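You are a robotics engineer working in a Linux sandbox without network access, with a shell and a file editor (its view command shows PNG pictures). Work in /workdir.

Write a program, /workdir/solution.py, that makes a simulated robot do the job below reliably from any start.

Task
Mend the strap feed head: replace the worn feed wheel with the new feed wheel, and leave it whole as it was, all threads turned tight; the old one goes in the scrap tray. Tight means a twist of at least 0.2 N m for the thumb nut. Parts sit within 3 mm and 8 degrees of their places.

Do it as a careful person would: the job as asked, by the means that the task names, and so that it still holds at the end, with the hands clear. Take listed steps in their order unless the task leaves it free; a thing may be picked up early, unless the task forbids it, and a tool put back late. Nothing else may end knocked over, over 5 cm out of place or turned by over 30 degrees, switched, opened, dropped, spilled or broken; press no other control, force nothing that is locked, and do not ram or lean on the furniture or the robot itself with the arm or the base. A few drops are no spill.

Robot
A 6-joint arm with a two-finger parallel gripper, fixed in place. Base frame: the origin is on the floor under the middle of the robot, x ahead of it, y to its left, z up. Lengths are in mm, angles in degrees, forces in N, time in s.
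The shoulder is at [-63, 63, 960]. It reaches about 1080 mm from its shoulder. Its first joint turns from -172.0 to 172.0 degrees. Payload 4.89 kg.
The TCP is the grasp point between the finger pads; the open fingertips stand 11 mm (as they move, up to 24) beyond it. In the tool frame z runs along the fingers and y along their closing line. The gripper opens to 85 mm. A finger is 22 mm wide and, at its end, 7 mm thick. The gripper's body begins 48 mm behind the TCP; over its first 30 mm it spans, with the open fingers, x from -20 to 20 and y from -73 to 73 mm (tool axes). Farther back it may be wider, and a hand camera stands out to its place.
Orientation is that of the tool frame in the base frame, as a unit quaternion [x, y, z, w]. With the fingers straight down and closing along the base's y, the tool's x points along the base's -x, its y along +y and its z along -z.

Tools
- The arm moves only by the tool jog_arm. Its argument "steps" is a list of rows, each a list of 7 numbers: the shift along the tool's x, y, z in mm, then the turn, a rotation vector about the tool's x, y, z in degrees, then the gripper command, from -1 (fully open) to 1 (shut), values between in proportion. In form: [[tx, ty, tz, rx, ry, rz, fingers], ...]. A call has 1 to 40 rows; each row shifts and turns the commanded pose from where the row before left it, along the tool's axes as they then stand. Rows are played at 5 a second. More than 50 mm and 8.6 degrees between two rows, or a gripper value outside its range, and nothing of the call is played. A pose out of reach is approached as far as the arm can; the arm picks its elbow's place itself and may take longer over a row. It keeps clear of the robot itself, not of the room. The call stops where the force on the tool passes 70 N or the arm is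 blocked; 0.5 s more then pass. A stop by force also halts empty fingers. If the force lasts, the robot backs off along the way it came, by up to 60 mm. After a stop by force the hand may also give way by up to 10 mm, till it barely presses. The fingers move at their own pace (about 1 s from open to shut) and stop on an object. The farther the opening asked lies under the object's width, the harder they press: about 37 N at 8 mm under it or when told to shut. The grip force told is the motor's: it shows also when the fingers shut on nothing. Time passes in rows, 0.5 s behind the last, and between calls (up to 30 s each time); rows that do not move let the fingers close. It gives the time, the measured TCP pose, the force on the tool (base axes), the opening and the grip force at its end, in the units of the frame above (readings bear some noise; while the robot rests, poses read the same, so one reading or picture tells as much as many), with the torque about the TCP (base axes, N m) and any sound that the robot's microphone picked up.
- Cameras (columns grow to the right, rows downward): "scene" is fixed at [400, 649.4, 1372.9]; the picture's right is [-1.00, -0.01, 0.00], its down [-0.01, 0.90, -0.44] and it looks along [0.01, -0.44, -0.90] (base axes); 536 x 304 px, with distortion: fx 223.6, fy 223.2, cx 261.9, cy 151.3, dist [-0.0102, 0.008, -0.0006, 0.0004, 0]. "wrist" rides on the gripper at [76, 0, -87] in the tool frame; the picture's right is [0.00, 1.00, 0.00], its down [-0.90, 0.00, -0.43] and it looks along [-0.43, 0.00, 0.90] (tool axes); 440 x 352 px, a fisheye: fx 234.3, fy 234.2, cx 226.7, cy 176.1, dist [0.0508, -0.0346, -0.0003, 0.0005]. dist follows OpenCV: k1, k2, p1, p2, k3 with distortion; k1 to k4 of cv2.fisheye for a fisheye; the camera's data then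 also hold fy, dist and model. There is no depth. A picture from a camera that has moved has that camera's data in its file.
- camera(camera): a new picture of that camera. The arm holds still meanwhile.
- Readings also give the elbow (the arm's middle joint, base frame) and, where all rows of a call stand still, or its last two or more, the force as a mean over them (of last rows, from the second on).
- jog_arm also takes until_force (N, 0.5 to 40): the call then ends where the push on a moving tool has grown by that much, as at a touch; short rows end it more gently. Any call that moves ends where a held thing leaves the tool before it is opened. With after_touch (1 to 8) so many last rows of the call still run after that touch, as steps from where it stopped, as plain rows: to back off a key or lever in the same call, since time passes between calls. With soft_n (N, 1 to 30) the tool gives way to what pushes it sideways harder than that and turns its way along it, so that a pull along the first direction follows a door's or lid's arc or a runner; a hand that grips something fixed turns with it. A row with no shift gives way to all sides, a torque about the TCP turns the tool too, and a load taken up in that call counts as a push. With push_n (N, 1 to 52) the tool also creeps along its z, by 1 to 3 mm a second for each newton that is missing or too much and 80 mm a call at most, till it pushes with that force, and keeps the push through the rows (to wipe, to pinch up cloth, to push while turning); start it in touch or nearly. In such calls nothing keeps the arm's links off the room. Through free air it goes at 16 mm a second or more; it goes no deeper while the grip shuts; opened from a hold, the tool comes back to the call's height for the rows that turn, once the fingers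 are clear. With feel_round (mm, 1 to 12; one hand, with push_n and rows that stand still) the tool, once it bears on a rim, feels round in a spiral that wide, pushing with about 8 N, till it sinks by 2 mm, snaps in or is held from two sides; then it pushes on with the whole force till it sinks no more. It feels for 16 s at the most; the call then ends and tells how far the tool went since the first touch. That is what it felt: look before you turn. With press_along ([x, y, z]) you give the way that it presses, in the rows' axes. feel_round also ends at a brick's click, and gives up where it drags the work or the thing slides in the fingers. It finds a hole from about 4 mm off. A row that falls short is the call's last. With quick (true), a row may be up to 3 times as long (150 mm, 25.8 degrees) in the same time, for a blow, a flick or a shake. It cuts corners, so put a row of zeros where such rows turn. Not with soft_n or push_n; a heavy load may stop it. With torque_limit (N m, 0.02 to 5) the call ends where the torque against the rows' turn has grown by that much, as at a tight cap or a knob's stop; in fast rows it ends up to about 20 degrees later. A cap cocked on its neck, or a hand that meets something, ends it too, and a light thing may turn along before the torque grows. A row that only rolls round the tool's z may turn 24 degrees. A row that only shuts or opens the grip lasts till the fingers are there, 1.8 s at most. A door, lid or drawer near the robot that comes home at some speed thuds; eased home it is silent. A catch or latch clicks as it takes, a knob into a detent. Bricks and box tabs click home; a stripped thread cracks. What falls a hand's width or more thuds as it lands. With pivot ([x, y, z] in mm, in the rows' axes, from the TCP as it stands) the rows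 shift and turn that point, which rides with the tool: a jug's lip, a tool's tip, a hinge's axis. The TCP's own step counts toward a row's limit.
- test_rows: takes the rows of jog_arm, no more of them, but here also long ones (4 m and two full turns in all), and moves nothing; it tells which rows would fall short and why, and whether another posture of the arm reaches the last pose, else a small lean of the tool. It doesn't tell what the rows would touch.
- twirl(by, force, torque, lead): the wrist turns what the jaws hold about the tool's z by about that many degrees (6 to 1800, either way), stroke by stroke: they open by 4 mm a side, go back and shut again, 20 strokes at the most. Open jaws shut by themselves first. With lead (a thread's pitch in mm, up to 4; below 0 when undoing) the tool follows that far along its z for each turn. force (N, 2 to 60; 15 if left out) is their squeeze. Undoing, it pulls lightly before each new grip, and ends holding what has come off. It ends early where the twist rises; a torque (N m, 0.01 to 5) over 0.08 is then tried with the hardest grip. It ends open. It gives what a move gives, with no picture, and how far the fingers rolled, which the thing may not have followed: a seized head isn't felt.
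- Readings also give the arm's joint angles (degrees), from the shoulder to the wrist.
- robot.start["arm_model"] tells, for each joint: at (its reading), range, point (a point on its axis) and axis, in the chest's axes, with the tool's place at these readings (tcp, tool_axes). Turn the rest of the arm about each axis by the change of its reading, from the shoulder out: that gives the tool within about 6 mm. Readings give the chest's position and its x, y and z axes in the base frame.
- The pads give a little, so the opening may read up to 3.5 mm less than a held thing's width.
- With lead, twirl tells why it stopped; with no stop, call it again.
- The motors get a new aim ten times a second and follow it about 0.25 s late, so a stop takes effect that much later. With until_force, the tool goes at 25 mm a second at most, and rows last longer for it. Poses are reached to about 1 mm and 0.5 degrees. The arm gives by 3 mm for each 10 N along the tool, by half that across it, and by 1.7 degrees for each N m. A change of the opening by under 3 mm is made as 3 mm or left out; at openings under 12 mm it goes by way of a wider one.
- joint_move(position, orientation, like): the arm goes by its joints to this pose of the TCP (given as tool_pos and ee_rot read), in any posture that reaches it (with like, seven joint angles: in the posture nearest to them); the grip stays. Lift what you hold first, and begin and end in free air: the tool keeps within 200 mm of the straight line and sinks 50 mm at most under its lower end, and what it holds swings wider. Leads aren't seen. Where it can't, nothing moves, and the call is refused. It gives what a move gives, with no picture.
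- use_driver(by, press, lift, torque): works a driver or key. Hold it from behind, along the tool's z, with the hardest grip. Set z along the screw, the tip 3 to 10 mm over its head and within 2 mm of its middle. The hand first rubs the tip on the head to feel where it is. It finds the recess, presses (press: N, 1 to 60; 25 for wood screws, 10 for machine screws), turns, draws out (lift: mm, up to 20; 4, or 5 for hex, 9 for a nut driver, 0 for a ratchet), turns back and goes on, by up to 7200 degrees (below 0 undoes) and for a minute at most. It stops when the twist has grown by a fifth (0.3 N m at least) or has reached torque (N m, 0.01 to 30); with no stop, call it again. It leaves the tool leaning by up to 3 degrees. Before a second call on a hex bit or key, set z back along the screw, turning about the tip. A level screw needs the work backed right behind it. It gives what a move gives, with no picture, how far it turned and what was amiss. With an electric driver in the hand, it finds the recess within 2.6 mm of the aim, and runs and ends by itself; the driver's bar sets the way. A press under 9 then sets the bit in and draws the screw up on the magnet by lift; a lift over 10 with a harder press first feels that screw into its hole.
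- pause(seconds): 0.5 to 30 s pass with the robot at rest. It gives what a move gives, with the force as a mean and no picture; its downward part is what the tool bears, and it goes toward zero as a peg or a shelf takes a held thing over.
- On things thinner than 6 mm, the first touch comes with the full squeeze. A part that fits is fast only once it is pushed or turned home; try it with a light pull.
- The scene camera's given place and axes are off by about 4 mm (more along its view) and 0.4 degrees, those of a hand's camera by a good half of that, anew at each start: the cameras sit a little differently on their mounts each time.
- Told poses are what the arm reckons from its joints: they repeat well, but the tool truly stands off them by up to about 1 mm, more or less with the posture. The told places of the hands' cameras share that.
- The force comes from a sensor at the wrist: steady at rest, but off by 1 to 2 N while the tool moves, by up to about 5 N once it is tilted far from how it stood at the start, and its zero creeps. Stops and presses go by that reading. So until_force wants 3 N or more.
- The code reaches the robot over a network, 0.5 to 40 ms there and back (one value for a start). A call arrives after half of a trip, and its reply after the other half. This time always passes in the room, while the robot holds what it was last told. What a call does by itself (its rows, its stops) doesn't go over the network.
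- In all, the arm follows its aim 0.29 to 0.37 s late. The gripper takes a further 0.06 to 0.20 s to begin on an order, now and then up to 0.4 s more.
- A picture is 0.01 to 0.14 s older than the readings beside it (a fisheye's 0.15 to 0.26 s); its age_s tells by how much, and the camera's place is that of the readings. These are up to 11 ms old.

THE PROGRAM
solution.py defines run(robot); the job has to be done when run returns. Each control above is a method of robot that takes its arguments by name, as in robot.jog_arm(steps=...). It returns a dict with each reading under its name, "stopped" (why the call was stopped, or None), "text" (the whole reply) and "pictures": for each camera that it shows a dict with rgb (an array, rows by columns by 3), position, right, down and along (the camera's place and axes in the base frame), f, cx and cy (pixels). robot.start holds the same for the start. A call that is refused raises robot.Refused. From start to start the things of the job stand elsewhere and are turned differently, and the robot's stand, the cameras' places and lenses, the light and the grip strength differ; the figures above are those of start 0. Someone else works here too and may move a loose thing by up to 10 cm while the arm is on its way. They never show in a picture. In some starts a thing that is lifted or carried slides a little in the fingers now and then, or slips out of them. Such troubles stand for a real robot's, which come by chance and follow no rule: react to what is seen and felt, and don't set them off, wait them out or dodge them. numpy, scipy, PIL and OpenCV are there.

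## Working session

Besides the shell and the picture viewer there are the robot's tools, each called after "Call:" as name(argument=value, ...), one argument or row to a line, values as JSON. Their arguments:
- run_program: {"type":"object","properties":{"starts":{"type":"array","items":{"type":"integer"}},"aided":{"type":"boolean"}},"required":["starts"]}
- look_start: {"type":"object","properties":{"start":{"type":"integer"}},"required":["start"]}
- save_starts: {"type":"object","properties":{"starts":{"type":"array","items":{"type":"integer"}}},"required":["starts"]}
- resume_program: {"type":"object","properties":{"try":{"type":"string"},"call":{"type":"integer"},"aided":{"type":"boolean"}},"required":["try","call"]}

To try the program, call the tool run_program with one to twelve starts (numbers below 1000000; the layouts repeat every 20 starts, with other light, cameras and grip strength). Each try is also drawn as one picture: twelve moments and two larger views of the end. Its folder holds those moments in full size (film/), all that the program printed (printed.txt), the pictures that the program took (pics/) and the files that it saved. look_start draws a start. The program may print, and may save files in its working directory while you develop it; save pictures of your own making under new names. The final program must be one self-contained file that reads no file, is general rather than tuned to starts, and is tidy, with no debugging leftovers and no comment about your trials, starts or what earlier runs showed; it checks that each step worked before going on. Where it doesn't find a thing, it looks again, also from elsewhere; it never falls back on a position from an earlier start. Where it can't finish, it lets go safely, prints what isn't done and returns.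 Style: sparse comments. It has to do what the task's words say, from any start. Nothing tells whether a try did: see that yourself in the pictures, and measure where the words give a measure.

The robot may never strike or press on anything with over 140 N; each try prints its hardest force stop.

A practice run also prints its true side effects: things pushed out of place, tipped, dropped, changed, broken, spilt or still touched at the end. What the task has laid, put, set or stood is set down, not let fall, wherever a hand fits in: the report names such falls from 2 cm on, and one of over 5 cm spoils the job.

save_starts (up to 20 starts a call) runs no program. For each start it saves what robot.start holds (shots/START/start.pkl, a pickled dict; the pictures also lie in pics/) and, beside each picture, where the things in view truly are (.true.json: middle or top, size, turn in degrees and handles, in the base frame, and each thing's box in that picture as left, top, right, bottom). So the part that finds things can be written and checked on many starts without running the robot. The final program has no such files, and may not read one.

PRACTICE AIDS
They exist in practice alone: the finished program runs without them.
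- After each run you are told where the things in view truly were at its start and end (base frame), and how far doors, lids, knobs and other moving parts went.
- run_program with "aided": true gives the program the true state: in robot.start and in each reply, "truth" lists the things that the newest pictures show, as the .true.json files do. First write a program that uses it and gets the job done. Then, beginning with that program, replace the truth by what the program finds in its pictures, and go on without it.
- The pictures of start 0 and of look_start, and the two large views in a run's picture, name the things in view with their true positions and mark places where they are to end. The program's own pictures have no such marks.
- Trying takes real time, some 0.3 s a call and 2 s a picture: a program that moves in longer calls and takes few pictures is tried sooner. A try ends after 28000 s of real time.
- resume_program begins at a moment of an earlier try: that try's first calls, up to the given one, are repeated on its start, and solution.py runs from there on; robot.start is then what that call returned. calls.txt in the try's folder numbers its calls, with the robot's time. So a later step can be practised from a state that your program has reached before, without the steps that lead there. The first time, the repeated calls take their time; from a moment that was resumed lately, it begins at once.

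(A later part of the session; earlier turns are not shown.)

```bash
cd /workdir; ls dev runs | head -100; cat dev/s1_vision.py
```

```text
dev:
a.png
b.png
base.py
build.sh
cam.py
data.py
dbg.py
e1.py
e10.py
e2.py
e3.py
e4.py
e5.py
e6.py
e7.py
e8.py
e9.py
h.py
inj.py
lg.sh
m_scene0.png
m_scene1.png
m_wrist0.png
m_wrist1.png
mkh.py
mont.py
s0.png
s1_vision.py
s2_arm.py
s3_job.py
sol.py
summ.py
t1.py
t2.py
t3.py
t4.py
t5.py
t6.py
t7.py
t8.py
v1
vis.py

runs:
002_start1
003_start3
004_start3
005_start3
006_start3
007_start3
008_start3
009_start3
010_start3
011_start3
012_start3
013_start0
013_start12
013_start13
013_start14
013_start19
013_start2
013_start7
013_start9
014_start11
014_start17
014_start19
014_start3
015_start20
015_start21
015_start22
015_start24
015_start25
015_start26
015_start27
015_start28
015_start29
015_start30
015_start32
015_start33
016_start20
017_start20
018_start20
019_start27
019_start28
019_start29
019_start33
019_start37
019_start41
019_start45
019_start49
020_start27
021_start33
022_start42
022_start43
022_start44
022_start46
022_start50
"""Replace the worn feed wheel of the strap feed head.

A part's pose is (x, y, z, yaw) of the middle of its underside, in mm and degrees.
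The head's frame has its origin on the shaft, x towards the motor and y along the two studs.
"""
import itertools
import math
from dataclasses import dataclass

import cv2
import numpy as np
from scipy.optimize import least_squares
from scipy.spatial.transform import Rotation

TABLE = 740.0
TRAVEL = 880.0
SURVEY = 1080.0

WHEEL_SEAT = TABLE + 23.0
CAP_SEAT = TABLE + 43.0
GUARD_SEAT = TABLE + 64.0
NUT_SEAT = TABLE + 69.0
STUD_Y = 82.0
HANDLE_X = -14.0
THREAD_PITCH = 1.0
TIGHTENING, LEAST_TIGHTENING = 0.33, 0.26  # N m; a weak grip slips before the first
TOP, BOTTOM = 1, -1


class Trouble(Exception):
    """A step cannot be finished."""


class Lost(Exception):
    """A part is not in the fingers, or not on the seat, where it should be."""


def wrap(angle, period=360.0):
    return (angle + period / 2) % period - period / 2


def turned(xy, yaw):
    c, s = math.cos(math.radians(yaw)), math.sin(math.radians(yaw))
    return np.asarray(xy, float) @ np.array([[c, s], [-s, c]])


def distance(a, b):
    return math.hypot(a[0] - b[0], a[1] - b[1])


# ---------------------------------------------------------------- shapes

def edges(points, normals, z, weight, face, marking):
    """Rows of (point, direction of the edge, normals of the two faces that meet in it, weight)."""
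    flat = (0, 0, face)
    return np.array([[x, y, z, -ny, nx, 0, *(flat if marking else (nx, ny, 0)), *flat, weight / len(points)]
                     for (x, y), (nx, ny) in zip(points, normals)])


def circle(radius, z, weight, face=TOP, marking=False, at=(0.0, 0.0), count=36):
    angles = np.linspace(0, 2 * np.pi, count, endpoint=False)
    normals = np.c_[np.cos(angles), np.sin(angles)]
    return edges(at + radius * normals, normals, z, weight, face, marking)


def polygon(corners, z, weight, face=TOP, count=7):
    sides = np.roll(corners, -1, axis=0) - corners
    points = corners[:, None] + np.linspace(0.18, 0.82, count)[:, None] * sides[:, None]
    normals = turned(sides, -90) / np.linalg.norm(sides, axis=1, keepdims=True)
    return edges(points.reshape(-1, 2), normals.repeat(count, axis=0), z, weight, face, False)


def shifted(outline, offset):
    return np.c_[outline[:, :3] + offset, outline[:, 3:]]


def rectangle(half_x, half_y):
    return np.array([[1, 1], [-1, 1], [-1, -1], [1, -1]]) * (half_x, half_y)


@dataclass(frozen=True, eq=False)
class Kind:
    half: tuple          # half length and width of the footprint
    height: float
    symmetry: float      # turn after which it looks the same, 0 if round
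    hues: tuple
    patch: tuple         # coloured area: half length, half width, radius left out in the middle
    outline: np.ndarray
    width: float = 0.0   # between the pads
    grip: float = 0.0    # height of the TCP over its underside when held
    waist: float = 0.0   # height of the middle of the gripped sides
    tilts: tuple = (0,)  # at which it can come to rest
    shiny: bool = False

    @property
    def yaw_span(self):
        """How far to search round a rough yaw: a blob gives it only for the oblong parts."""
        return 10 if self.symmetry == 180 else self.symmetry / 2

    def lying(self, tilt):
        """The outline with the top tilted towards x and the waist over the origin, and the waist's height."""
        if not tilt:
            return self.outline, self.waist
        vectors = shifted(self.outline, (0, 0, -self.waist))[:, :12].reshape(-1, 3)
        vectors = Rotation.from_rotvec([0, math.radians(tilt), 0]).apply(vectors).reshape(-1, 12)
        height = -vectors[:, 2].min()
        return shifted(np.c_[vectors, self.outline[:, 12]], (0, 0, height)), height


HEXAGON = np.array([turned((7.2, 0), 60 * k) for k in range(6)])

NUT = Kind((13, 13), 15.3, 0, (26, 62), (12, 12, 4), width=26, grip=28.5, waist=10.4, tilts=(0, 44, 90, 180), shiny=True,
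           outline=np.vstack([circle(12.6, 15.3, 0.45), circle(3.3, 15.3, 0.4, TOP, True, count=24),
                              circle(12.6, 5.5, 0.45, BOTTOM), circle(7.3, 0, 0.25, BOTTOM, True, count=24),
                              circle(3.3, 0, 0.4, BOTTOM, True, count=24)]))
CAP = Kind((13, 13), 16.5, 0, (-20, 12), (12, 12, 0), width=26, grip=26.0, waist=8.0, tilts=(0, 90, 180),
           outline=np.vstack([circle(12.6, 16, 0.7), circle(12.8, 0, 0.7, BOTTOM),
                              circle(4.0, 0, 0.4, BOTTOM, True, count=24)]))
WHEEL = Kind((28, 28), 20, 60, (11, 36), (27, 27, 20), width=56, grip=24.0, waist=10.0,
             outline=np.vstack([circle(27.7, 20, 0.25), circle(18, 20.4, 0.3), polygon(HEXAGON, 20.4, 0.4, count=5),
                                circle(27.7, 0, 0.1, BOTTOM)]))
GUARD = Kind((54, 100), 25, 180, (42, 72), (8, 27, 0), width=18, grip=32.0, waist=15.0,
             outline=np.vstack([polygon(rectangle(9, 28), 23.5, 0.6), polygon(rectangle(9, 28), 5, 0.3, BOTTOM),
                                polygon(rectangle(54, 100), 5, 0.25),
                                *(circle(4.0, 5, 0.15, at=(-HANDLE_X, y), count=18) for y in (STUD_Y, -STUD_Y))]))
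TRAY = Kind((75, 60), 35, 180, (-20, 12), (70, 55, 30),
            outline=np.vstack([polygon(rectangle(75, 60), 34, 0.8), polygon(rectangle(73, 58), 0, 0.4, BOTTOM)]))

# The closed head as seen from above: the guard with a thumb nut over each hole.
HEAD_OUTLINE = np.vstack([GUARD.outline] + [shifted(NUT.outline, (-HANDLE_X, y, NUT_SEAT - GUARD_SEAT))
                                            for y in (STUD_Y, -STUD_Y)])


# ---------------------------------------------------------------- vision

class View:
    """A picture with its camera's position and axes (right, down, along)."""

    def __init__(self, picture, position=None, axes=None):
        self.picture = picture
        self.rgb = cv2.GaussianBlur(np.float32(picture['rgb']) / 255, (0, 0), 0.6)
        self.position = np.array(picture['position'] if position is None else position, float)
        self.axes = np.array([picture[k] for k in ('right', 'down', 'along')] if axes is None else axes, float)

    def corrected(self, error):
        """The view with the camera shifted (mm) and turned (degrees) along its own axes."""
        turn = Rotation.from_rotvec(np.radians(error[3:])).as_matrix()
        return View(self.picture, self.position + error[:3] @ self.axes, turn @ self.axes)

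    def relative_to(self, origin, rotation):
        matrix = rotation.as_matrix()
        return View(self.picture, (self.position - origin) @ matrix, self.axes @ matrix)

    def pixels(self, points):
        x, y, z = np.moveaxis((points - self.position) @ self.axes.T, -1, 0)
        k = self.picture['dist']
        radius = np.hypot(x, y) + 1e-9
        if self.picture['model'] == 'fisheye':
            t = np.arctan2(radius, z)
            scale = t * np.polyval([k[3], k[2], k[1], k[0], 1], t * t) / radius
        else:
            t = np.minimum(radius / np.maximum(z, 1e-6), 2.0)
            scale = t * np.polyval([k[4], k[1], k[0], 1], t * t) / radius
        return (np.float32(self.picture['f'] * scale * x + self.picture['cx']),
                np.float32(self.picture['fy'] * scale * y + self.picture['cy']))

    def colours(self, points):
        """Colours at a 2-D array of points, and which of these lie in the picture."""
        u, v = self.pixels(points)
        inside = (u >= 0) & (v >= 0) & (u <= self.rgb.shape[1] - 1) & (v <= self.rgb.shape[0] - 1)
        return cv2.remap(self.rgb, u, v, cv2.INTER_LINEAR), inside

    def pixel_size(self, point):
        return float(np.linalg.norm(self.position - point[:3]) / self.picture['f'])


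def level_grid(centre, half, step, z):
    ticks = np.arange(-half, half + step / 2, step)
    x, y = np.meshgrid(centre[0] + ticks, centre[1] + ticks)
    return np.dstack([x, y, np.full_like(x, z)])


def coloured(rgb, kind):
    hue, saturation, value = cv2.split(cv2.cvtColor(rgb, cv2.COLOR_RGB2HSV))
    hue = wrap(hue)
    mask = (hue > kind.hues[0]) & (hue < kind.hues[1]) & (saturation > 0.22) & (value > 0.1)
    if kind.shiny:
        mask |= (value > 0.8) & (rgb[..., 0] >= 0.97 * rgb[..., 2]) & (rgb[..., 1] >= 0.85 * rgb[..., 0])
    return mask


def patch_filter(kind, yaw, step):
    """Positive over the kind's coloured area and negative in a band around it."""
    half_x, half_y, hole = kind.patch
    reach = step * math.ceil((math.hypot(half_x, half_y) + 16) / step)
    x, y = np.moveaxis(turned(level_grid((0, 0), reach, step, 0)[..., :2], -yaw), -1, 0)
    radius = np.hypot(x, y)
    beyond = radius - half_x if half_x == half_y else np.maximum(abs(x) - half_x, abs(y) - half_y)
    area, band = (beyond <= 0) & (radius >= hole), (beyond > 7) & (beyond < 15)
    return np.float32(area / area.sum() - band / band.sum())


def blobs(views, kind, centre, half, z, least=0.5, colour_test=coloured):
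    """Rough poses with scores, best first, of things of the kind's colour and size standing at height z."""
    step = max(2.0, min(kind.patch[:2]) / 10, half / 300)
    grid = level_grid(centre, half, step, z + 0.75 * kind.height)
    seen = [view.colours(grid) for view in views]
    mask = np.float32(np.mean([colour_test(rgb, kind) & inside for rgb, inside in seen], axis=0))
    yaws = np.arange(0, 180, 12.0) if kind.symmetry == 180 else np.zeros(1)
    maps = np.array([cv2.filter2D(mask, -1, patch_filter(kind, yaw, step), borderType=cv2.BORDER_CONSTANT)
                     for yaw in yaws])
    score, found = maps.max(axis=0), []
    while score.max() > least and len(found) < 8:
        row, column = np.unravel_index(score.argmax(), score.shape)
        pose = np.array([*grid[row, column, :2], z, yaws[maps[:, row, column].argmax()]])
        found.append((pose, float(score[row, column])))
        score[np.linalg.norm(grid[..., :2] - pose[:2], axis=-1) < 1.6 * min(kind.patch[:2]) + step] = 0
    return found


def contrast(view, outline, poses):
    """How much more than a plain surface the picture shows the outline's edges, for each of the poses."""
    turns = Rotation.from_rotvec(np.radians(poses[:, 3:]) * (0, 0, 1)).as_matrix().transpose(0, 2, 1)
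    points, along, side, face = (outline[:, k:k + 3] @ turns for k in (0, 3, 6, 9))
    points = points + poses[:, None, :3]
    rays = view.position - points
    visible = ((rays * side).sum(axis=-1) > 0) | ((rays * face).sum(axis=-1) > 0)
    across = np.cross(along, rays)
    across *= 1.2 * view.pixel_size(poses[0]) / np.linalg.norm(across, axis=-1, keepdims=True)
    (outer, outer_seen), (inner, inner_seen) = view.colours(points + across), view.colours(points - across)
    steps = np.sqrt(np.linalg.norm(outer - inner, axis=-1)) - 0.2
    return (steps * (visible & outer_seen & inner_seen)) @ outline[:, 12]


def fit(views, outline, pose, span):
    """The pose within +-span that fits the pictures best, and its score."""
    best, span = np.array(pose, float), np.array(span, float)
    pixel = min(view.pixel_size(best) for view in views)
    lever = np.hypot(outline[:, 0], outline[:, 1]).max()
    step = 1.6 * pixel * np.array([1, 1, 1.5, min(8.0, math.degrees(1 / lever) * 3)])
    for _ in range(4):
        ticks = [np.linspace(-s, s, 2 * min(12, math.ceil(s / d)) + 1) for s, d in zip(span, step)]
        poses = best + np.stack(np.meshgrid(*ticks), axis=-1).reshape(-1, 4)
        scores = np.mean([contrast(view, outline, poses) for view in views], axis=0)
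        best = poses[scores.argmax()]
        span = np.array([t[1] - t[0] if len(t) > 1 else 0.0 for t in ticks])
        step = np.maximum(span / 2, 1e-6)
    return best, float(scores.max())


def overlap(view, kind, outline, pose):
    """Intersection over union of the outline's silhouette and the pixels round it that have the kind's colour."""
    points = np.c_[turned(outline[:, :2], pose[3]), outline[:, 2]] + pose[:3]
    hull = cv2.convexHull(np.int32(np.round(16 * np.column_stack(view.pixels(points)))))
    silhouette = cv2.fillConvexPoly(np.zeros(view.rgb.shape[:2], np.uint8), hull, 1, shift=4)
    near = cv2.dilate(silhouette, np.ones((21, 21), np.uint8))
    colour = near & cv2.morphologyEx(np.uint8(coloured(view.rgb, kind)), cv2.MORPH_CLOSE, np.ones((5, 5), np.uint8))
    return (silhouette & colour).sum() / max((silhouette | colour).sum(), 1)


def fit_kind(views, kind, rough, slack, depth, tilts, last_yaw):
    """(pose, tilt, score) that fits best. The guard's two ends look much alike, so its last yaw counts too."""
    results = []
    for tilt, flip in itertools.product(tilts, (0, 180) if kind is GUARD else (0,)):
        span = (slack, slack, depth, 180 if 0 < tilt < 180 else kind.yaw_span)
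        outline = kind.lying(tilt)[0]
        pose, score = fit(views, outline, rough + (0, 0, 0, flip), span)
        if len(tilts) > 1:
            score += np.mean([overlap(view, kind, outline, pose) for view in views]) - 0.75 - 0.06 * (tilt == 180)
        results.append((pose, tilt, score - 0.02 * (kind is GUARD and abs(wrap(pose[3] - last_yaw)) > 90)))
    return max(results, key=lambda result: result[2])


def find_head(view, centre):
    """Pose of the guard on the closed head, or None."""
    fits = [fit([view], HEAD_OUTLINE, pose + (0, 0, 0, flip), (8, 10, 0, 9))
            for pose, _ in blobs([view], GUARD, centre, 450, GUARD_SEAT, 0.4)[:4] for flip in (0, 180)]
    for pose, _ in sorted(fits, key=lambda result: -result[1]):
        nuts = [[*(pose[:2] + turned((-HANDLE_X, side * STUD_Y), pose[3])), NUT_SEAT] for side in (1, -1)]
        if all(share(view, NUT, nut) > 0.4 for nut in nuts):
            return pose
    return None


def share(view, kind, pose):
    """How much of a round part's top has the colour of its kind."""
    ring = circle((kind.patch[0] + kind.patch[2]) / 2, kind.height, 1)[None, :, :3] + pose[:3]
    rgb, inside = view.colours(ring)
    return float((coloured(rgb, kind) & inside).mean())


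def calibrate(sightings, guard):
    """Error of the wrist camera's mount and the guard's pose, from views of the two nuts."""
    def misses(values):
        turn = Rotation.from_rotvec(np.radians(values[3:6])).as_matrix()
        rows = [values[:3] / 2.5, values[3:6] / 0.25]
        for view, side, nut in sightings:
            top = nut[:3] + (0, 0, NUT.height)
            ray = view.axes @ (top - view.position) @ turn @ view.axes
            origin = view.position + values[:3] @ view.axes
            seen = origin + ray * (top[2] - origin[2]) / ray[2]
            expected = values[6:8] + turned((-HANDLE_X, side * STUD_Y), values[8])
            rows.append((seen[:2] - expected) / (0.6 * view.pixel_size(top)))
        return np.concatenate(rows)

    result = least_squares(misses, [0, 0, 0, 0, 0, 0, guard[0], guard[1], guard[3]], loss='soft_l1')
    result = least_squares(misses, result.x, loss='cauchy')
    pose = np.array([*result.x[6:8], GUARD_SEAT, result.x[8]])
    return result.x[:6], pose, float(np.median(abs(result.fun[6:])))
```

```bash
cd /workdir; cat dev/s2_arm.py
```

```text
# ---------------------------------------------------------------- arm

DOWN = Rotation.from_quat([0, 1, 0, 0])
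UPRIGHT = np.zeros(3)
STILL = np.zeros(6)
GIVE = np.array([0.15, 0.15, 0.3])  # mm for each N along the tool's axes
OPEN = 85.0


def bearing(xy):
    """Heading of the arm's plane, and the distance in it, with the tool over this point."""
    x, y = xy[0] - 60.0, xy[1]
    radius = math.sqrt(max(x * x + y * y - 134.0 ** 2, 1.0))
    return math.degrees(math.atan2(y, x) - math.atan2(134.0, radius)), radius


def lean_needed(position):
    """Degrees by which the tool has to point outwards to reach the position."""
    radius = bearing(position)[1]
    for lean in range(50):
        c, s = math.cos(math.radians(lean)), math.sin(math.radians(lean))
        if math.hypot(radius - 242 * s - 100 * c, position[2] - 960 + 242 * c - 100 * s) < 803:
            return float(lean)
    raise Trouble('a place is out of reach')


def leaning(angle, towards):
    """The tilt, as a rotation vector, at which the fingers point towards a heading."""
    return np.array([*turned((0, -angle), towards), 0])


def hand_frame(yaw, tilt):
    """Axes of the hand: x away from its camera, y along the closing line, z up the fingers."""
    return Rotation.from_rotvec(np.radians(tilt)) * Rotation.from_rotvec([0, 0, math.radians(yaw)])


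def rolls(angle, sink=0.0, most=24.0):
    """Rows that roll the tool clockwise (seen from above) and lower it."""
    count = max(1, math.ceil(abs(angle) / most))
    return [np.array([0, 0, sink, 0, 0, angle]) / count] * count


class Arm:
    """Moves the tool in the base frame. The rows are relative, so it keeps track of the commanded pose."""

    def __init__(self, robot):
        self.robot, self.reading = robot, robot.start
        self.asked_gap = min(self.gap, OPEN)
        self.held_width = None
        camera = View(robot.start['pictures']['wrist'])
        self.camera_mount = camera.axes @ (camera.position - self.position)
        self.camera_error = np.zeros(6)
        self.resync()

    @property
    def position(self):
        return np.array(self.reading['tool_pos'], float)

    @property
    def rotation(self):
        return Rotation.from_quat(self.reading['ee_rot'])

    @property
    def force(self):
        return np.array(self.reading['ft_force'], float)

    @property
    def gap(self):
        return self.reading['finger_gap']

    @property
    def spin(self):
        return self.reading['joint angles'][-1]

    def resync(self):
        self.aim_rotation = self.rotation
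        self.aim = self.position - self.rotation.apply(GIVE * self.rotation.inv().apply(self.force))
        self.samples = 1

    def attitude(self, rotation=None):
        """Yaw, unwrapped by the wrist's joint, and tilt from the vertical."""
        rotation = self.aim_rotation if rotation is None else rotation
        axis = np.cross([0, 0, -1], rotation.apply([0, 0, 1]))
        tilt = np.degrees(axis / np.sinc(math.asin(min(np.linalg.norm(axis), 1.0)) / math.pi))
        level = Rotation.from_rotvec(np.radians(-tilt)) * rotation * DOWN.inv()
        rough = self.reading['joint angles'][0] - self.spin
        return rough + wrap(math.degrees(level.as_rotvec()[2]) - rough), tilt

    def jog(self, rows, gap=None, **options):
        """Plays rows of (shift, turn); true if the call was stopped."""
        self.asked_gap = self.asked_gap if gap is None else gap
        fingers = float(np.clip(1 - 2 * self.asked_gap / OPEN, -1, 1))
        for first in range(0, len(rows), 40):
            steps = [[*map(float, row), fingers] for row in rows[first:first + 40]]
            self.reading = self.robot.jog_arm(steps=steps, **options)
            for step in steps:
                self.aim = self.aim + self.aim_rotation.apply(step[:3])
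                self.aim_rotation = self.aim_rotation * Rotation.from_rotvec(np.radians(step[3:6]))
            stopped = bool(self.reading['stopped']) or 'out of reach' in self.reading['text']
            if stopped or {'push_n', 'pivot'} & set(options) or np.linalg.norm(self.aim - self.position) > 8:
                self.resync()
            if self.held_width and self.gap < self.held_width - 6:
                self.held_width = None
                raise Lost()
            if stopped:
                return True
        return False

    def set_gap(self, gap):
        self.jog([STILL], gap)

    def twirl(self, angle, torque):
        """Screws in what is between the fingers and opens them; true if the twist rose to the torque."""
        self.held_width = None
        self.reading = self.robot.twirl(by=angle, force=20, torque=torque, lead=THREAD_PITCH)
        self.asked_gap = self.gap
        self.resync()
        return 'rose to the torque' in self.reading['text']

    def path(self, position, yaw, tilt, stride):
        """Rows to the pose, by default as upright as the reach allows. The wrist's joint stays in its range."""
        position = np.array(position, float)
        heading = bearing(position)[0]
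        yaw_now, tilt_now = self.attitude()
        yaw = yaw_now if yaw is None else heading - np.clip(wrap(heading - yaw), -172, 172)
        tilt = leaning(lean_needed(position), heading) if tilt is None else tilt
        count = max(1, math.ceil(np.linalg.norm(position - self.aim) / stride),
                    math.ceil(np.linalg.norm(tilt - tilt_now) / 4))
        start_yaw = yaw - np.clip(yaw - yaw_now, -7 * count, 7 * count)
        rows = rolls(yaw_now - start_yaw) if abs(start_yaw - yaw_now) > 1e-6 else []
        turns = [hand_frame(start_yaw + t * (yaw - start_yaw), tilt_now + t * (tilt - tilt_now)) * DOWN
                 for t in np.linspace(0, 1, count + 1)]
        return rows + [np.r_[a.inv().apply((position - self.aim) / count), np.degrees((a.inv() * b).as_rotvec())]
                       for a, b in zip(turns, turns[1:])]

    def move(self, position, yaw=None, tilt=None, gap=None, exact=False):
        """Through free air; at the end the arm stands still."""
        for _ in range(3):
            if self.jog(self.path(position, yaw, tilt, 25 if self.held_width else 40) + [STILL], gap):
                raise Trouble('the arm was stopped on its way: %s' % (self.reading['stopped'] or 'out of reach'))
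            self.samples = min(self.samples + 1, 4)
            self.aim = self.aim + (self.position - self.aim) / self.samples
            self.aim_rotation = self.aim_rotation * Rotation.from_rotvec(
                (self.aim_rotation.inv() * self.rotation).as_rotvec() / self.samples)
            if not exact or np.linalg.norm(self.position - position) < 0.9:
                return

    def feel(self, position, force, stride=2.0, yaw=None, tilt=UPRIGHT):
        """Moves until the push has grown by force; true if it touched."""
        return self.jog(self.path(position, yaw, tilt, stride), until_force=force)

    def lower(self, z, force, stride=2.0, tilt=UPRIGHT):
        return self.feel([*self.aim[:2], z], force, stride, tilt=tilt)

    def rise(self, z=TRAVEL):
        if self.aim[2] < z - 1:
            target, tilt = [*self.aim[:2], z], self.attitude()[1]
            self.move(target, tilt=tilt if np.linalg.norm(tilt) > 2 + lean_needed(target) else None)

    def look(self):
        view = View(self.robot.camera(camera='wrist')['pictures']['wrist'])
        view.position = self.position + self.camera_mount @ view.axes
        return view.corrected(self.camera_error)
```

```bash
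cd /workdir; sed -n 1,380p dev/s3_job.py
```

```text
# ---------------------------------------------------------------- the job

# Boxes (x, y, half x, half y, top over the table) in the head's frame.
HEAD_BOXES = [(-15, 0, 66, 134, 10), (-15, 0, 58, 112, 22), (-48, 0, 24, 112, 46), (95, -40, 58, 32, 55),
              (0, STUD_Y, 9, 9, 86), (0, -STUD_Y, 9, 9, 86)]
BEHIND_HEAD = (300, -70, 140, 270, 270)

# How far the hand may lean over the table with its camera on the low side, and on the high side.
CAMERA_LOW, CAMERA_HIGH = 33.0, 47.0


@dataclass(eq=False)
class Part:
    name: str
    kind: Kind
    pose: np.ndarray = None
    mounted: bool = False
    tilt: float = 0.0    # towards its yaw
    upset: bool = False  # it may lie any way up


def box_distance(points, pose, half):
    beyond = abs(turned(points[..., :2] - pose[:2], -pose[3])) - np.array(half)
    return np.linalg.norm(np.maximum(beyond, 0), axis=-1) + np.minimum(beyond.max(axis=-1), 0)


def hand_points(gap):
    """Points on the fingers, the body, the wrist and the camera in the hand's frame."""
    sizes = [(11, gap / 2 + 7, -22), (12, gap / 2 + 16, 8), (20, 73, 40), (40, 40, 100), (60, 60, 240)]
    return np.array([(half_x * x, half_y * y, z) for half_x, half_y, z in sizes for x in (-1, 0, 1) for y in (-1, 1)]
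                    + [(x, y, 60) for x in (-50, -75, -105) for y in (-25, 25)], float)


class Job:
    def __init__(self, robot):
        self.arm = Arm(robot)
        self.nuts = [Part('thumb nut', NUT, mounted=True), Part('thumb nut', NUT, mounted=True)]
        self.guard = Part('guard', GUARD, mounted=True)
        self.cap = Part('shaft cap', CAP, mounted=True)
        self.worn = Part('worn feed wheel', WHEEL, mounted=True)
        self.wheel = Part('new feed wheel', WHEEL)
        self.tray = Part('scrap tray', TRAY)
        self.parts = [*self.nuts, self.guard, self.cap, self.worn, self.wheel, self.tray]
        self.head = None
        self.held, self.hold = None, None
        self.guard_spot = None
        self.table, self.table_colour = None, None

    def on_head(self, x, y, z):
        return np.array([*(self.head[:2] + turned((x, y), self.head[3])), z, self.head[3]])

    def stud(self, index):
        return self.on_head(0, (STUD_Y, -STUD_Y)[index], NUT_SEAT)

    # ------------------------------------------------------------ finding things

    def view_from(self, xy, z, yaw=None, gap=OPEN):
        """A picture from over a point, with the hand's camera on the robot's side unless a yaw is given."""
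        heading, radius = bearing(xy)
        xy = np.array(xy[:2]) + turned((np.clip(radius, 380, 780 if z > TRAVEL else 900) - radius, 0), heading)
        self.arm.rise(min(z, TRAVEL))
        self.arm.move([*xy, z], heading if yaw is None else yaw, gap=None if self.held else gap)
        return self.arm.look()

    def find_the_head(self):
        hints = [(pose, score) for picture in self.arm.robot.start['pictures'].values()
                 for pose, score in blobs([View(picture)], GUARD, (0, 0), 1000, GUARD_SEAT, 0.4)
                 if abs(bearing(pose)[0]) < 100 and 400 < bearing(pose)[1] < 900]
        hints = sorted(hints, key=lambda hint: -sum(score for pose, score in hints if distance(pose, hint[0]) < 60))
        sweep = [turned((680, 0), angle) for angle in sorted(
            range(-90, 91, 30), key=lambda angle: abs(angle - bearing(self.arm.position)[0]))]
        visited = []
        self.arm.rise(SURVEY)
        for place in [pose[:2] for pose, _ in hints] + sweep:
            if any(distance(place, other) < 150 for other in visited):
                continue
            visited.append(place)
            heading, radius = bearing(place)
            self.swing_to(place + turned((min(radius, 740) - radius, 0), heading))
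            pose = find_head(self.arm.look(), place)
            if pose is not None:
                self.set_head(pose)
                return
        raise Trouble('the feed head was not found')

    def swing_to(self, xy):
        """At survey height round the robot's own column."""
        (start, radius), end = bearing(self.arm.position), bearing(xy)[0]
        for heading in np.linspace(start, end, 2 + int(abs(end - start) // 60))[1:-1]:
            self.arm.move([*turned((max(radius, 550), 134), heading), SURVEY], heading)
        self.arm.move([*xy, SURVEY], end, gap=OPEN)

    def set_head(self, guard):
        self.guard.pose = guard
        self.head = np.array([*(guard[:2] + turned((-HANDLE_X, 0), guard[3])), TABLE, wrap(guard[3])])
        self.cap.pose, self.worn.pose = self.on_head(0, 0, CAP_SEAT), self.on_head(0, 0, WHEEL_SEAT)
        for index, nut in enumerate(self.nuts):
            nut.pose = self.stud(index)

    def survey(self):
        """Maps the free table in front of the head and finds the new wheel and the tray."""
        view = self.view_from(self.on_head(-140, 0, 0), SURVEY, self.head[3])
        grid = level_grid((0, 0), 420, 4, TABLE)
        front = (abs(grid[..., 0] + 170) < 80) & (abs(grid[..., 1]) < 250)
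        within = (grid[..., 0] > -330) & (grid[..., 0] < 40)
        grid[..., :2] = self.head[:2] + turned(grid[..., :2], self.head[3])
        rgb, inside = view.colours(grid)
        self.table_colour = np.median(rgb[front & inside], axis=0)
        clear = np.uint8(self.bare(cv2.GaussianBlur(rgb, (0, 0), 1)) & inside & within)
        self.table = grid, 4 * cv2.distanceTransform(np.pad(clear, 1), cv2.DIST_L2, 5)[1:-1, 1:-1]
        for part in (self.tray, self.wheel):
            part.pose = self.head
            self.find(part, view, 520)
        self.guard_spot = self.free_spot(self.guard)

    def bare(self, rgb):
        red, green, blue = np.moveaxis(np.log((rgb + 0.02) / (self.table_colour + 0.02)), -1, 0)
        return np.sqrt((red - green) ** 2 + (blue - green) ** 2 + (green / 4) ** 2) < 0.28

    def measure_head(self):
        """Views of the nuts from several sides give both the head's pose and the camera's mounting error."""
        stations = [(0, 900, 0), (STUD_Y, 850, -90), (STUD_Y, 850, 90), (0, 900, 90),
                    (-STUD_Y, 850, 90), (-STUD_Y, 850, -90), (0, 900, -90)]
        self.arm.move(self.on_head(-20, 0, 960)[:3], self.head[3], gap=OPEN)
        views = []
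        for y, z, yaw in stations:
            self.arm.move(self.on_head(0, y, z)[:3], self.head[3] + yaw)
            views.append(self.arm.look())
        for span in (9, 2.5):
            sightings = []
            for view in views:
                for index, side in enumerate((1, -1)):
                    column, row = view.pixels(self.stud(index)[:3] + (0, 0, NUT.height))
                    if 25 < column < 415 and 25 < row < 225:
                        sightings.append((view, side, fit([view], NUT.outline, self.stud(index), (span, span, 0, 0))[0]))
            error, guard, miss = calibrate(sightings, self.guard.pose)
            self.arm.camera_error += error
            views = [view.corrected(error) for view in views]
            self.set_head(guard)
        if miss > 2:
            raise Trouble('the thumb nuts could not be measured')

    def colour_test(self, part):
        """The worn tyre has lost its colour, so it is told from the table instead."""
        return (lambda rgb, kind: ~self.bare(rgb)) if part is self.worn else coloured

    def candidates(self, view, part, reach, z, least):
        """Rough poses with scores, best first, of what might be the part."""
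        kind = part.kind
        others = [other for other in self.parts if other not in (part, self.held) and other.pose is not None]
        may_lie_on = WHEEL if kind is CAP else TRAY
        lookalikes = [other for other in others if other.kind is not may_lie_on]
        grounds = [self.box(*HEAD_BOXES[0])[:2]] + [(other.pose, other.kind.half) for other in others]
        found = []
        for pose, match in blobs([view], kind, part.pose, reach, z, least, self.colour_test(part)):
            around = circle(math.hypot(*kind.half) + 12, 0, 1)[None, :, :3] + pose[:3]
            rgb, inside = view.colours(around)
            grounded = (self.bare(rgb) & inside).mean() > 0.3 or any(box_distance(pose, *box) < 40 for box in grounds)
            if grounded and not any(self.explains(other, view, pose[:3] + (0, 0, kind.height)) for other in lookalikes):
                found.append((pose, match - distance(pose, part.pose) / 2000))
        return sorted(found, key=lambda entry: -entry[1])

    @staticmethod
    def explains(other, view, point):
        """Whether the ray to the point meets the coloured top of another part."""
        top = other.pose[2] + 0.75 * other.kind.height
        ray = point - view.position
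        hit = view.position + ray * (top - view.position[2]) / ray[2]
        return box_distance(hit, other.pose, other.kind.patch[:2]) < 2

    def spot(self, view, part, reach):
        """The pose of the upright part in this picture, or None."""
        found = []
        for rough, match in self.candidates(view, part, reach, part.pose[2], 0.5):
            pose, _, score = fit_kind([view], part.kind, rough, 5 + 3 * view.pixel_size(rough), 0, [0], part.pose[3])
            if score > 0.08:
                found.append((pose, (score + 0.2) * match))
        return max(found, key=lambda entry: entry[1])[0] if found else None

    def lookouts(self, part):
        """Pictures from higher up, and from farther and farther from where the part was."""
        ring = [self.on_head(x, y, 0) for x, y in ((-120, 0), (0, 280), (0, -280), (-200, 280), (-200, -280), (90, 0))]
        ring.sort(key=lambda place: distance(place, part.pose))
        for place, z in [(part.pose, 920), (part.pose, 1000)] + [(place, SURVEY) for place in ring]:
            yield self.view_from(place, z)

    def find(self, part, view, reach):
        """Finds an upright part in this picture or, failing that, from elsewhere."""
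        for view in itertools.chain([view], self.lookouts(part)):
            pose = self.spot(view, part, reach)
            if pose is not None:
                part.pose = pose
                return
            reach = 520
        raise Trouble('the %s was not found' % part.name)

    def examine(self, part, rough):
        """Looks at a spot from three sides for the part, however it lies and on whatever; true if it is there."""
        arm, kind = self.arm, part.kind
        for _ in range(2):
            tops = [top for pose, half, top in self.obstacles(part) if box_distance(rough, pose, half) < 80]
            heading = bearing(rough)[0]
            arm.rise()
            arm.move([*rough[:2], TRAVEL], heading - 110, gap=self.grasp_gap(kind) + 8)
            views = [self.view_from(rough, max([TABLE + 25] + tops) + 35, heading + turn, None) for turn in (-110, 0, 110)]
            found = [blob for z in (np.arange(TABLE, NUT_SEAT + 10, 4) if tops else [TABLE])
                     for blob in blobs(views, kind, rough, 60, z, 0.2, self.colour_test(part))]
            if not found:
                return False
            last, rough = rough, max(found, key=lambda blob: blob[1] - distance(blob[0], rough) / 200)[0]
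            if distance(rough, last) < 20:
                break
        raised = rough[2] > TABLE + 6
        rough[2] = rough[2] if raised else TABLE
        pose, tilt, score = fit_kind(views, kind, rough, 7, 6 * raised, kind.tilts, part.pose[3])
        if score < 0.15:
            return False
        part.pose, part.tilt, part.upset = pose, tilt, False
        return True

    def locate(self, part):
        """Finds a loose part, and how it lies unless it still stands where it was left."""
        if not part.upset:
            yaw = self.grasp_yaw(part, []) if part.kind is GUARD else None
            pose = self.spot(self.view_from(part.pose, TRAVEL, yaw, part.kind.width + 28), part, 40)
            if pose is not None:
                part.pose = pose
                return
        refuted = []
        for view in self.lookouts(part):
            for rough, _ in self.candidates(view, part, 520, TABLE, 0.25)[:2]:
                if sum(distance(rough, other) < 30 for other in refuted) < 2 and bearing(rough)[1] < 950:
                    if self.examine(part, rough):
                        return
                    refuted.append(rough)
        raise Trouble('the %s was not found' % part.name)

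    # ------------------------------------------------------------ room on the table

    def box(self, x, y, half_x, half_y, top):
        return self.on_head(x, y, 0), (half_x, half_y), TABLE + top

    def obstacles(self, part):
        """(pose, half size, top) of everything but the part."""
        boxes = [self.box(*box) for box in HEAD_BOXES]
        for other in self.parts:
            if other is not part and other.pose is not None:
                top = other.pose[2] + other.kind.height
                boxes += ([(other.pose, GUARD.half, top - 20), (other.pose, GUARD.patch[:2], top)]
                          if other.kind is GUARD else [(other.pose, other.kind.half, top)])
        return boxes

    def room(self, part, tool, yaw, tilt=UPRIGHT):
        """Distance, up to 20 mm, of the opened hand from everything but the part."""
        points = tool + hand_frame(yaw, tilt).apply(hand_points(self.grasp_gap(part.kind)))
        return min(box_distance(points[points[:, 2] < top + 4], pose, half).min(initial=20)
                   for pose, half, top in self.obstacles(part) + [self.box(*BEHIND_HEAD)])

    def free_spot(self, part):
        """A pose on the bare table, near the part, with room for the fingers around it."""
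        grid, room = self.table
        boxes = [(pose, half) for pose, half, _ in self.obstacles(part)]
        if part is not self.guard and self.guard.mounted:
            boxes.append((self.guard_spot, GUARD.half))
        for pose, half in boxes:
            room = np.minimum(room, box_distance(grid, pose, half))
        radius = np.hypot(grid[..., 0], grid[..., 1])
        room = np.float32(np.where((radius > 380) & (radius < 880), room, 0))
        choices = []
        for turn in (0, 30, -30, 60, -60, 90) if part.kind is GUARD else (0,):
            if part.kind is GUARD:
                cells = level_grid((0, 0), 120, 4, 0)
                margin = cv2.erode(room, np.uint8(box_distance(cells, (0, 0, 0, turn), GUARD.half) <= 0))
            else:
                margin = room - part.kind.half[0] - 14
            cost = (np.linalg.norm(grid[..., :2] - part.pose[:2], axis=-1) + abs(turn) + np.maximum(radius - 780, 0)
                    - 6 * np.minimum(margin, 32) + 1e4 * (margin < 8))
            best = np.unravel_index(cost.argmin(), cost.shape)
            choices.append((cost[best], np.array([*grid[best], self.head[3] + turn])))
        cost, pose = min(choices, key=lambda choice: choice[0])
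        if cost > 5e3:
            raise Trouble('there is no room for the %s' % part.name)
        return pose

    def grasp_yaw(self, part, tried):
        """The tool's yaw that suits the part, leaves the hand most room and has not failed before."""
        kind, pose = part.kind, part.pose
        heading = bearing(pose)[0]
        if kind is GUARD:
            yaws = pose[3] + np.array([-90.0, 90.0])
        elif part is self.wheel:
            yaws = pose[3] + np.arange(0, 360, 60.0)
        else:
            yaws = heading + np.arange(0, 360, 15.0)

        def cost(yaw):
            off = abs(wrap(yaw - heading))
            return (off / 20 + 100 * (off > 165) - self.room(part, pose[:3] + (0, 0, kind.grip), yaw)
                    + 15 * sum(abs(wrap(yaw - other, 180)) < 25 for other in tried))
        return min(yaws, key=cost)

    @staticmethod
    def grasp_gap(kind):
        return kind.width + 20

    # ------------------------------------------------------------ taking and putting down

    def shut_on(self, part, narrowest=None):
        """Closes the fingers; true if the part's width is between them."""
        arm, width = self.arm, part.kind.width
        arm.set_gap(width - 14 if part.kind is WHEEL else 0)
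        if not (narrowest or width) - 5 < arm.gap < width + 2.5:
            arm.set_gap(self.grasp_gap(part.kind))
            return False
        self.held, arm.held_width = part, narrowest or width
        self.hold = np.array([0, 0, -part.kind.grip, part.pose[3] - arm.attitude()[0]])
        return True

    def let_go(self, room=16):
        part, self.held, self.arm.held_width = self.held, None, None
        self.arm.set_gap(part.kind.width + room)

    def held_pose(self):
        yaw = self.arm.attitude(self.arm.rotation)[0]
        return np.array([*(self.arm.position[:2] + turned(self.hold[:2], yaw)),
                         self.arm.position[2] + self.hold[2], yaw + self.hold[3]])

    def look_at_held(self):
        """Measures where the part sits between the fingers; returns how far that has changed."""
        kind, before = self.held.kind, self.hold
        view = self.arm.look().relative_to(self.arm.position, self.arm.rotation * DOWN.inv())
        self.hold, _ = fit([view], kind.outline, before * (1, 0, 1, 1), (12, 2.5, 0, kind.yaw_span))
        return abs(self.hold[0] - before[0])

    def tool_pose(self, pose, yaw):
        """TCP position that brings the held part to the pose, at the given yaw of the tool."""
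        return np.array([*(pose[:2] - turned(self.hold[:2], yaw)), pose[2] - self.hold[2]])

    def carry_over(self, pose, yaw):
        self.arm.rise()
        self.arm.move([*self.tool_pose(pose, yaw)[:2], TRAVEL], yaw)

    def draw_up(self, height, force, tilt=UPRIGHT):
        if self.arm.feel(self.arm.aim + (0, 0, height), force, 3, tilt=tilt):
            part = self.held
            self.let_go()
            raise Trouble('the %s does not come free' % part.name)

    def pick_up(self, part):
        """Takes a loose part so that it sits upright between the fingers."""
        tried = []
        for _ in range(9):
            self.locate(part)
            lean = lean_needed(part.pose[:3] + (0, 0, 60))
            if lean:
                self.relay(part, bearing(part.pose)[0], lean, 0)
            elif part.tilt:
                self.turn_up(part)
            else:
                tried.append(self.grasp_yaw(part, tried))
                if self.grip_upright(part, tried[-1]):
                    return self.draw_up(15, 35)
                part.upset = len(tried) > 1
        raise Trouble('the %s could not be picked up' % part.name)

    def grip_upright(self, part, yaw):
        arm, kind = self.arm, part.kind
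        above = np.array([0, 0, kind.grip + 38])
        arm.move([*part.pose[:2], max(arm.aim[2], part.pose[2] + above[2])], yaw, gap=self.grasp_gap(kind))
        arm.move(part.pose[:3] + above, yaw)
        pose = self.spot(arm.look(), part, 40)
        if pose is None or distance(pose, part.pose) > 5:
            return False
        change = wrap(pose[3] - part.pose[3], kind.symmetry) if kind.symmetry else 0.0
        if abs(change) > 10:
            return False
        part.pose = np.array([*pose[:3], part.pose[3] + change])
        arm.move(pose[:3] + above - (0, 0, 6), yaw + change, exact=True)
```

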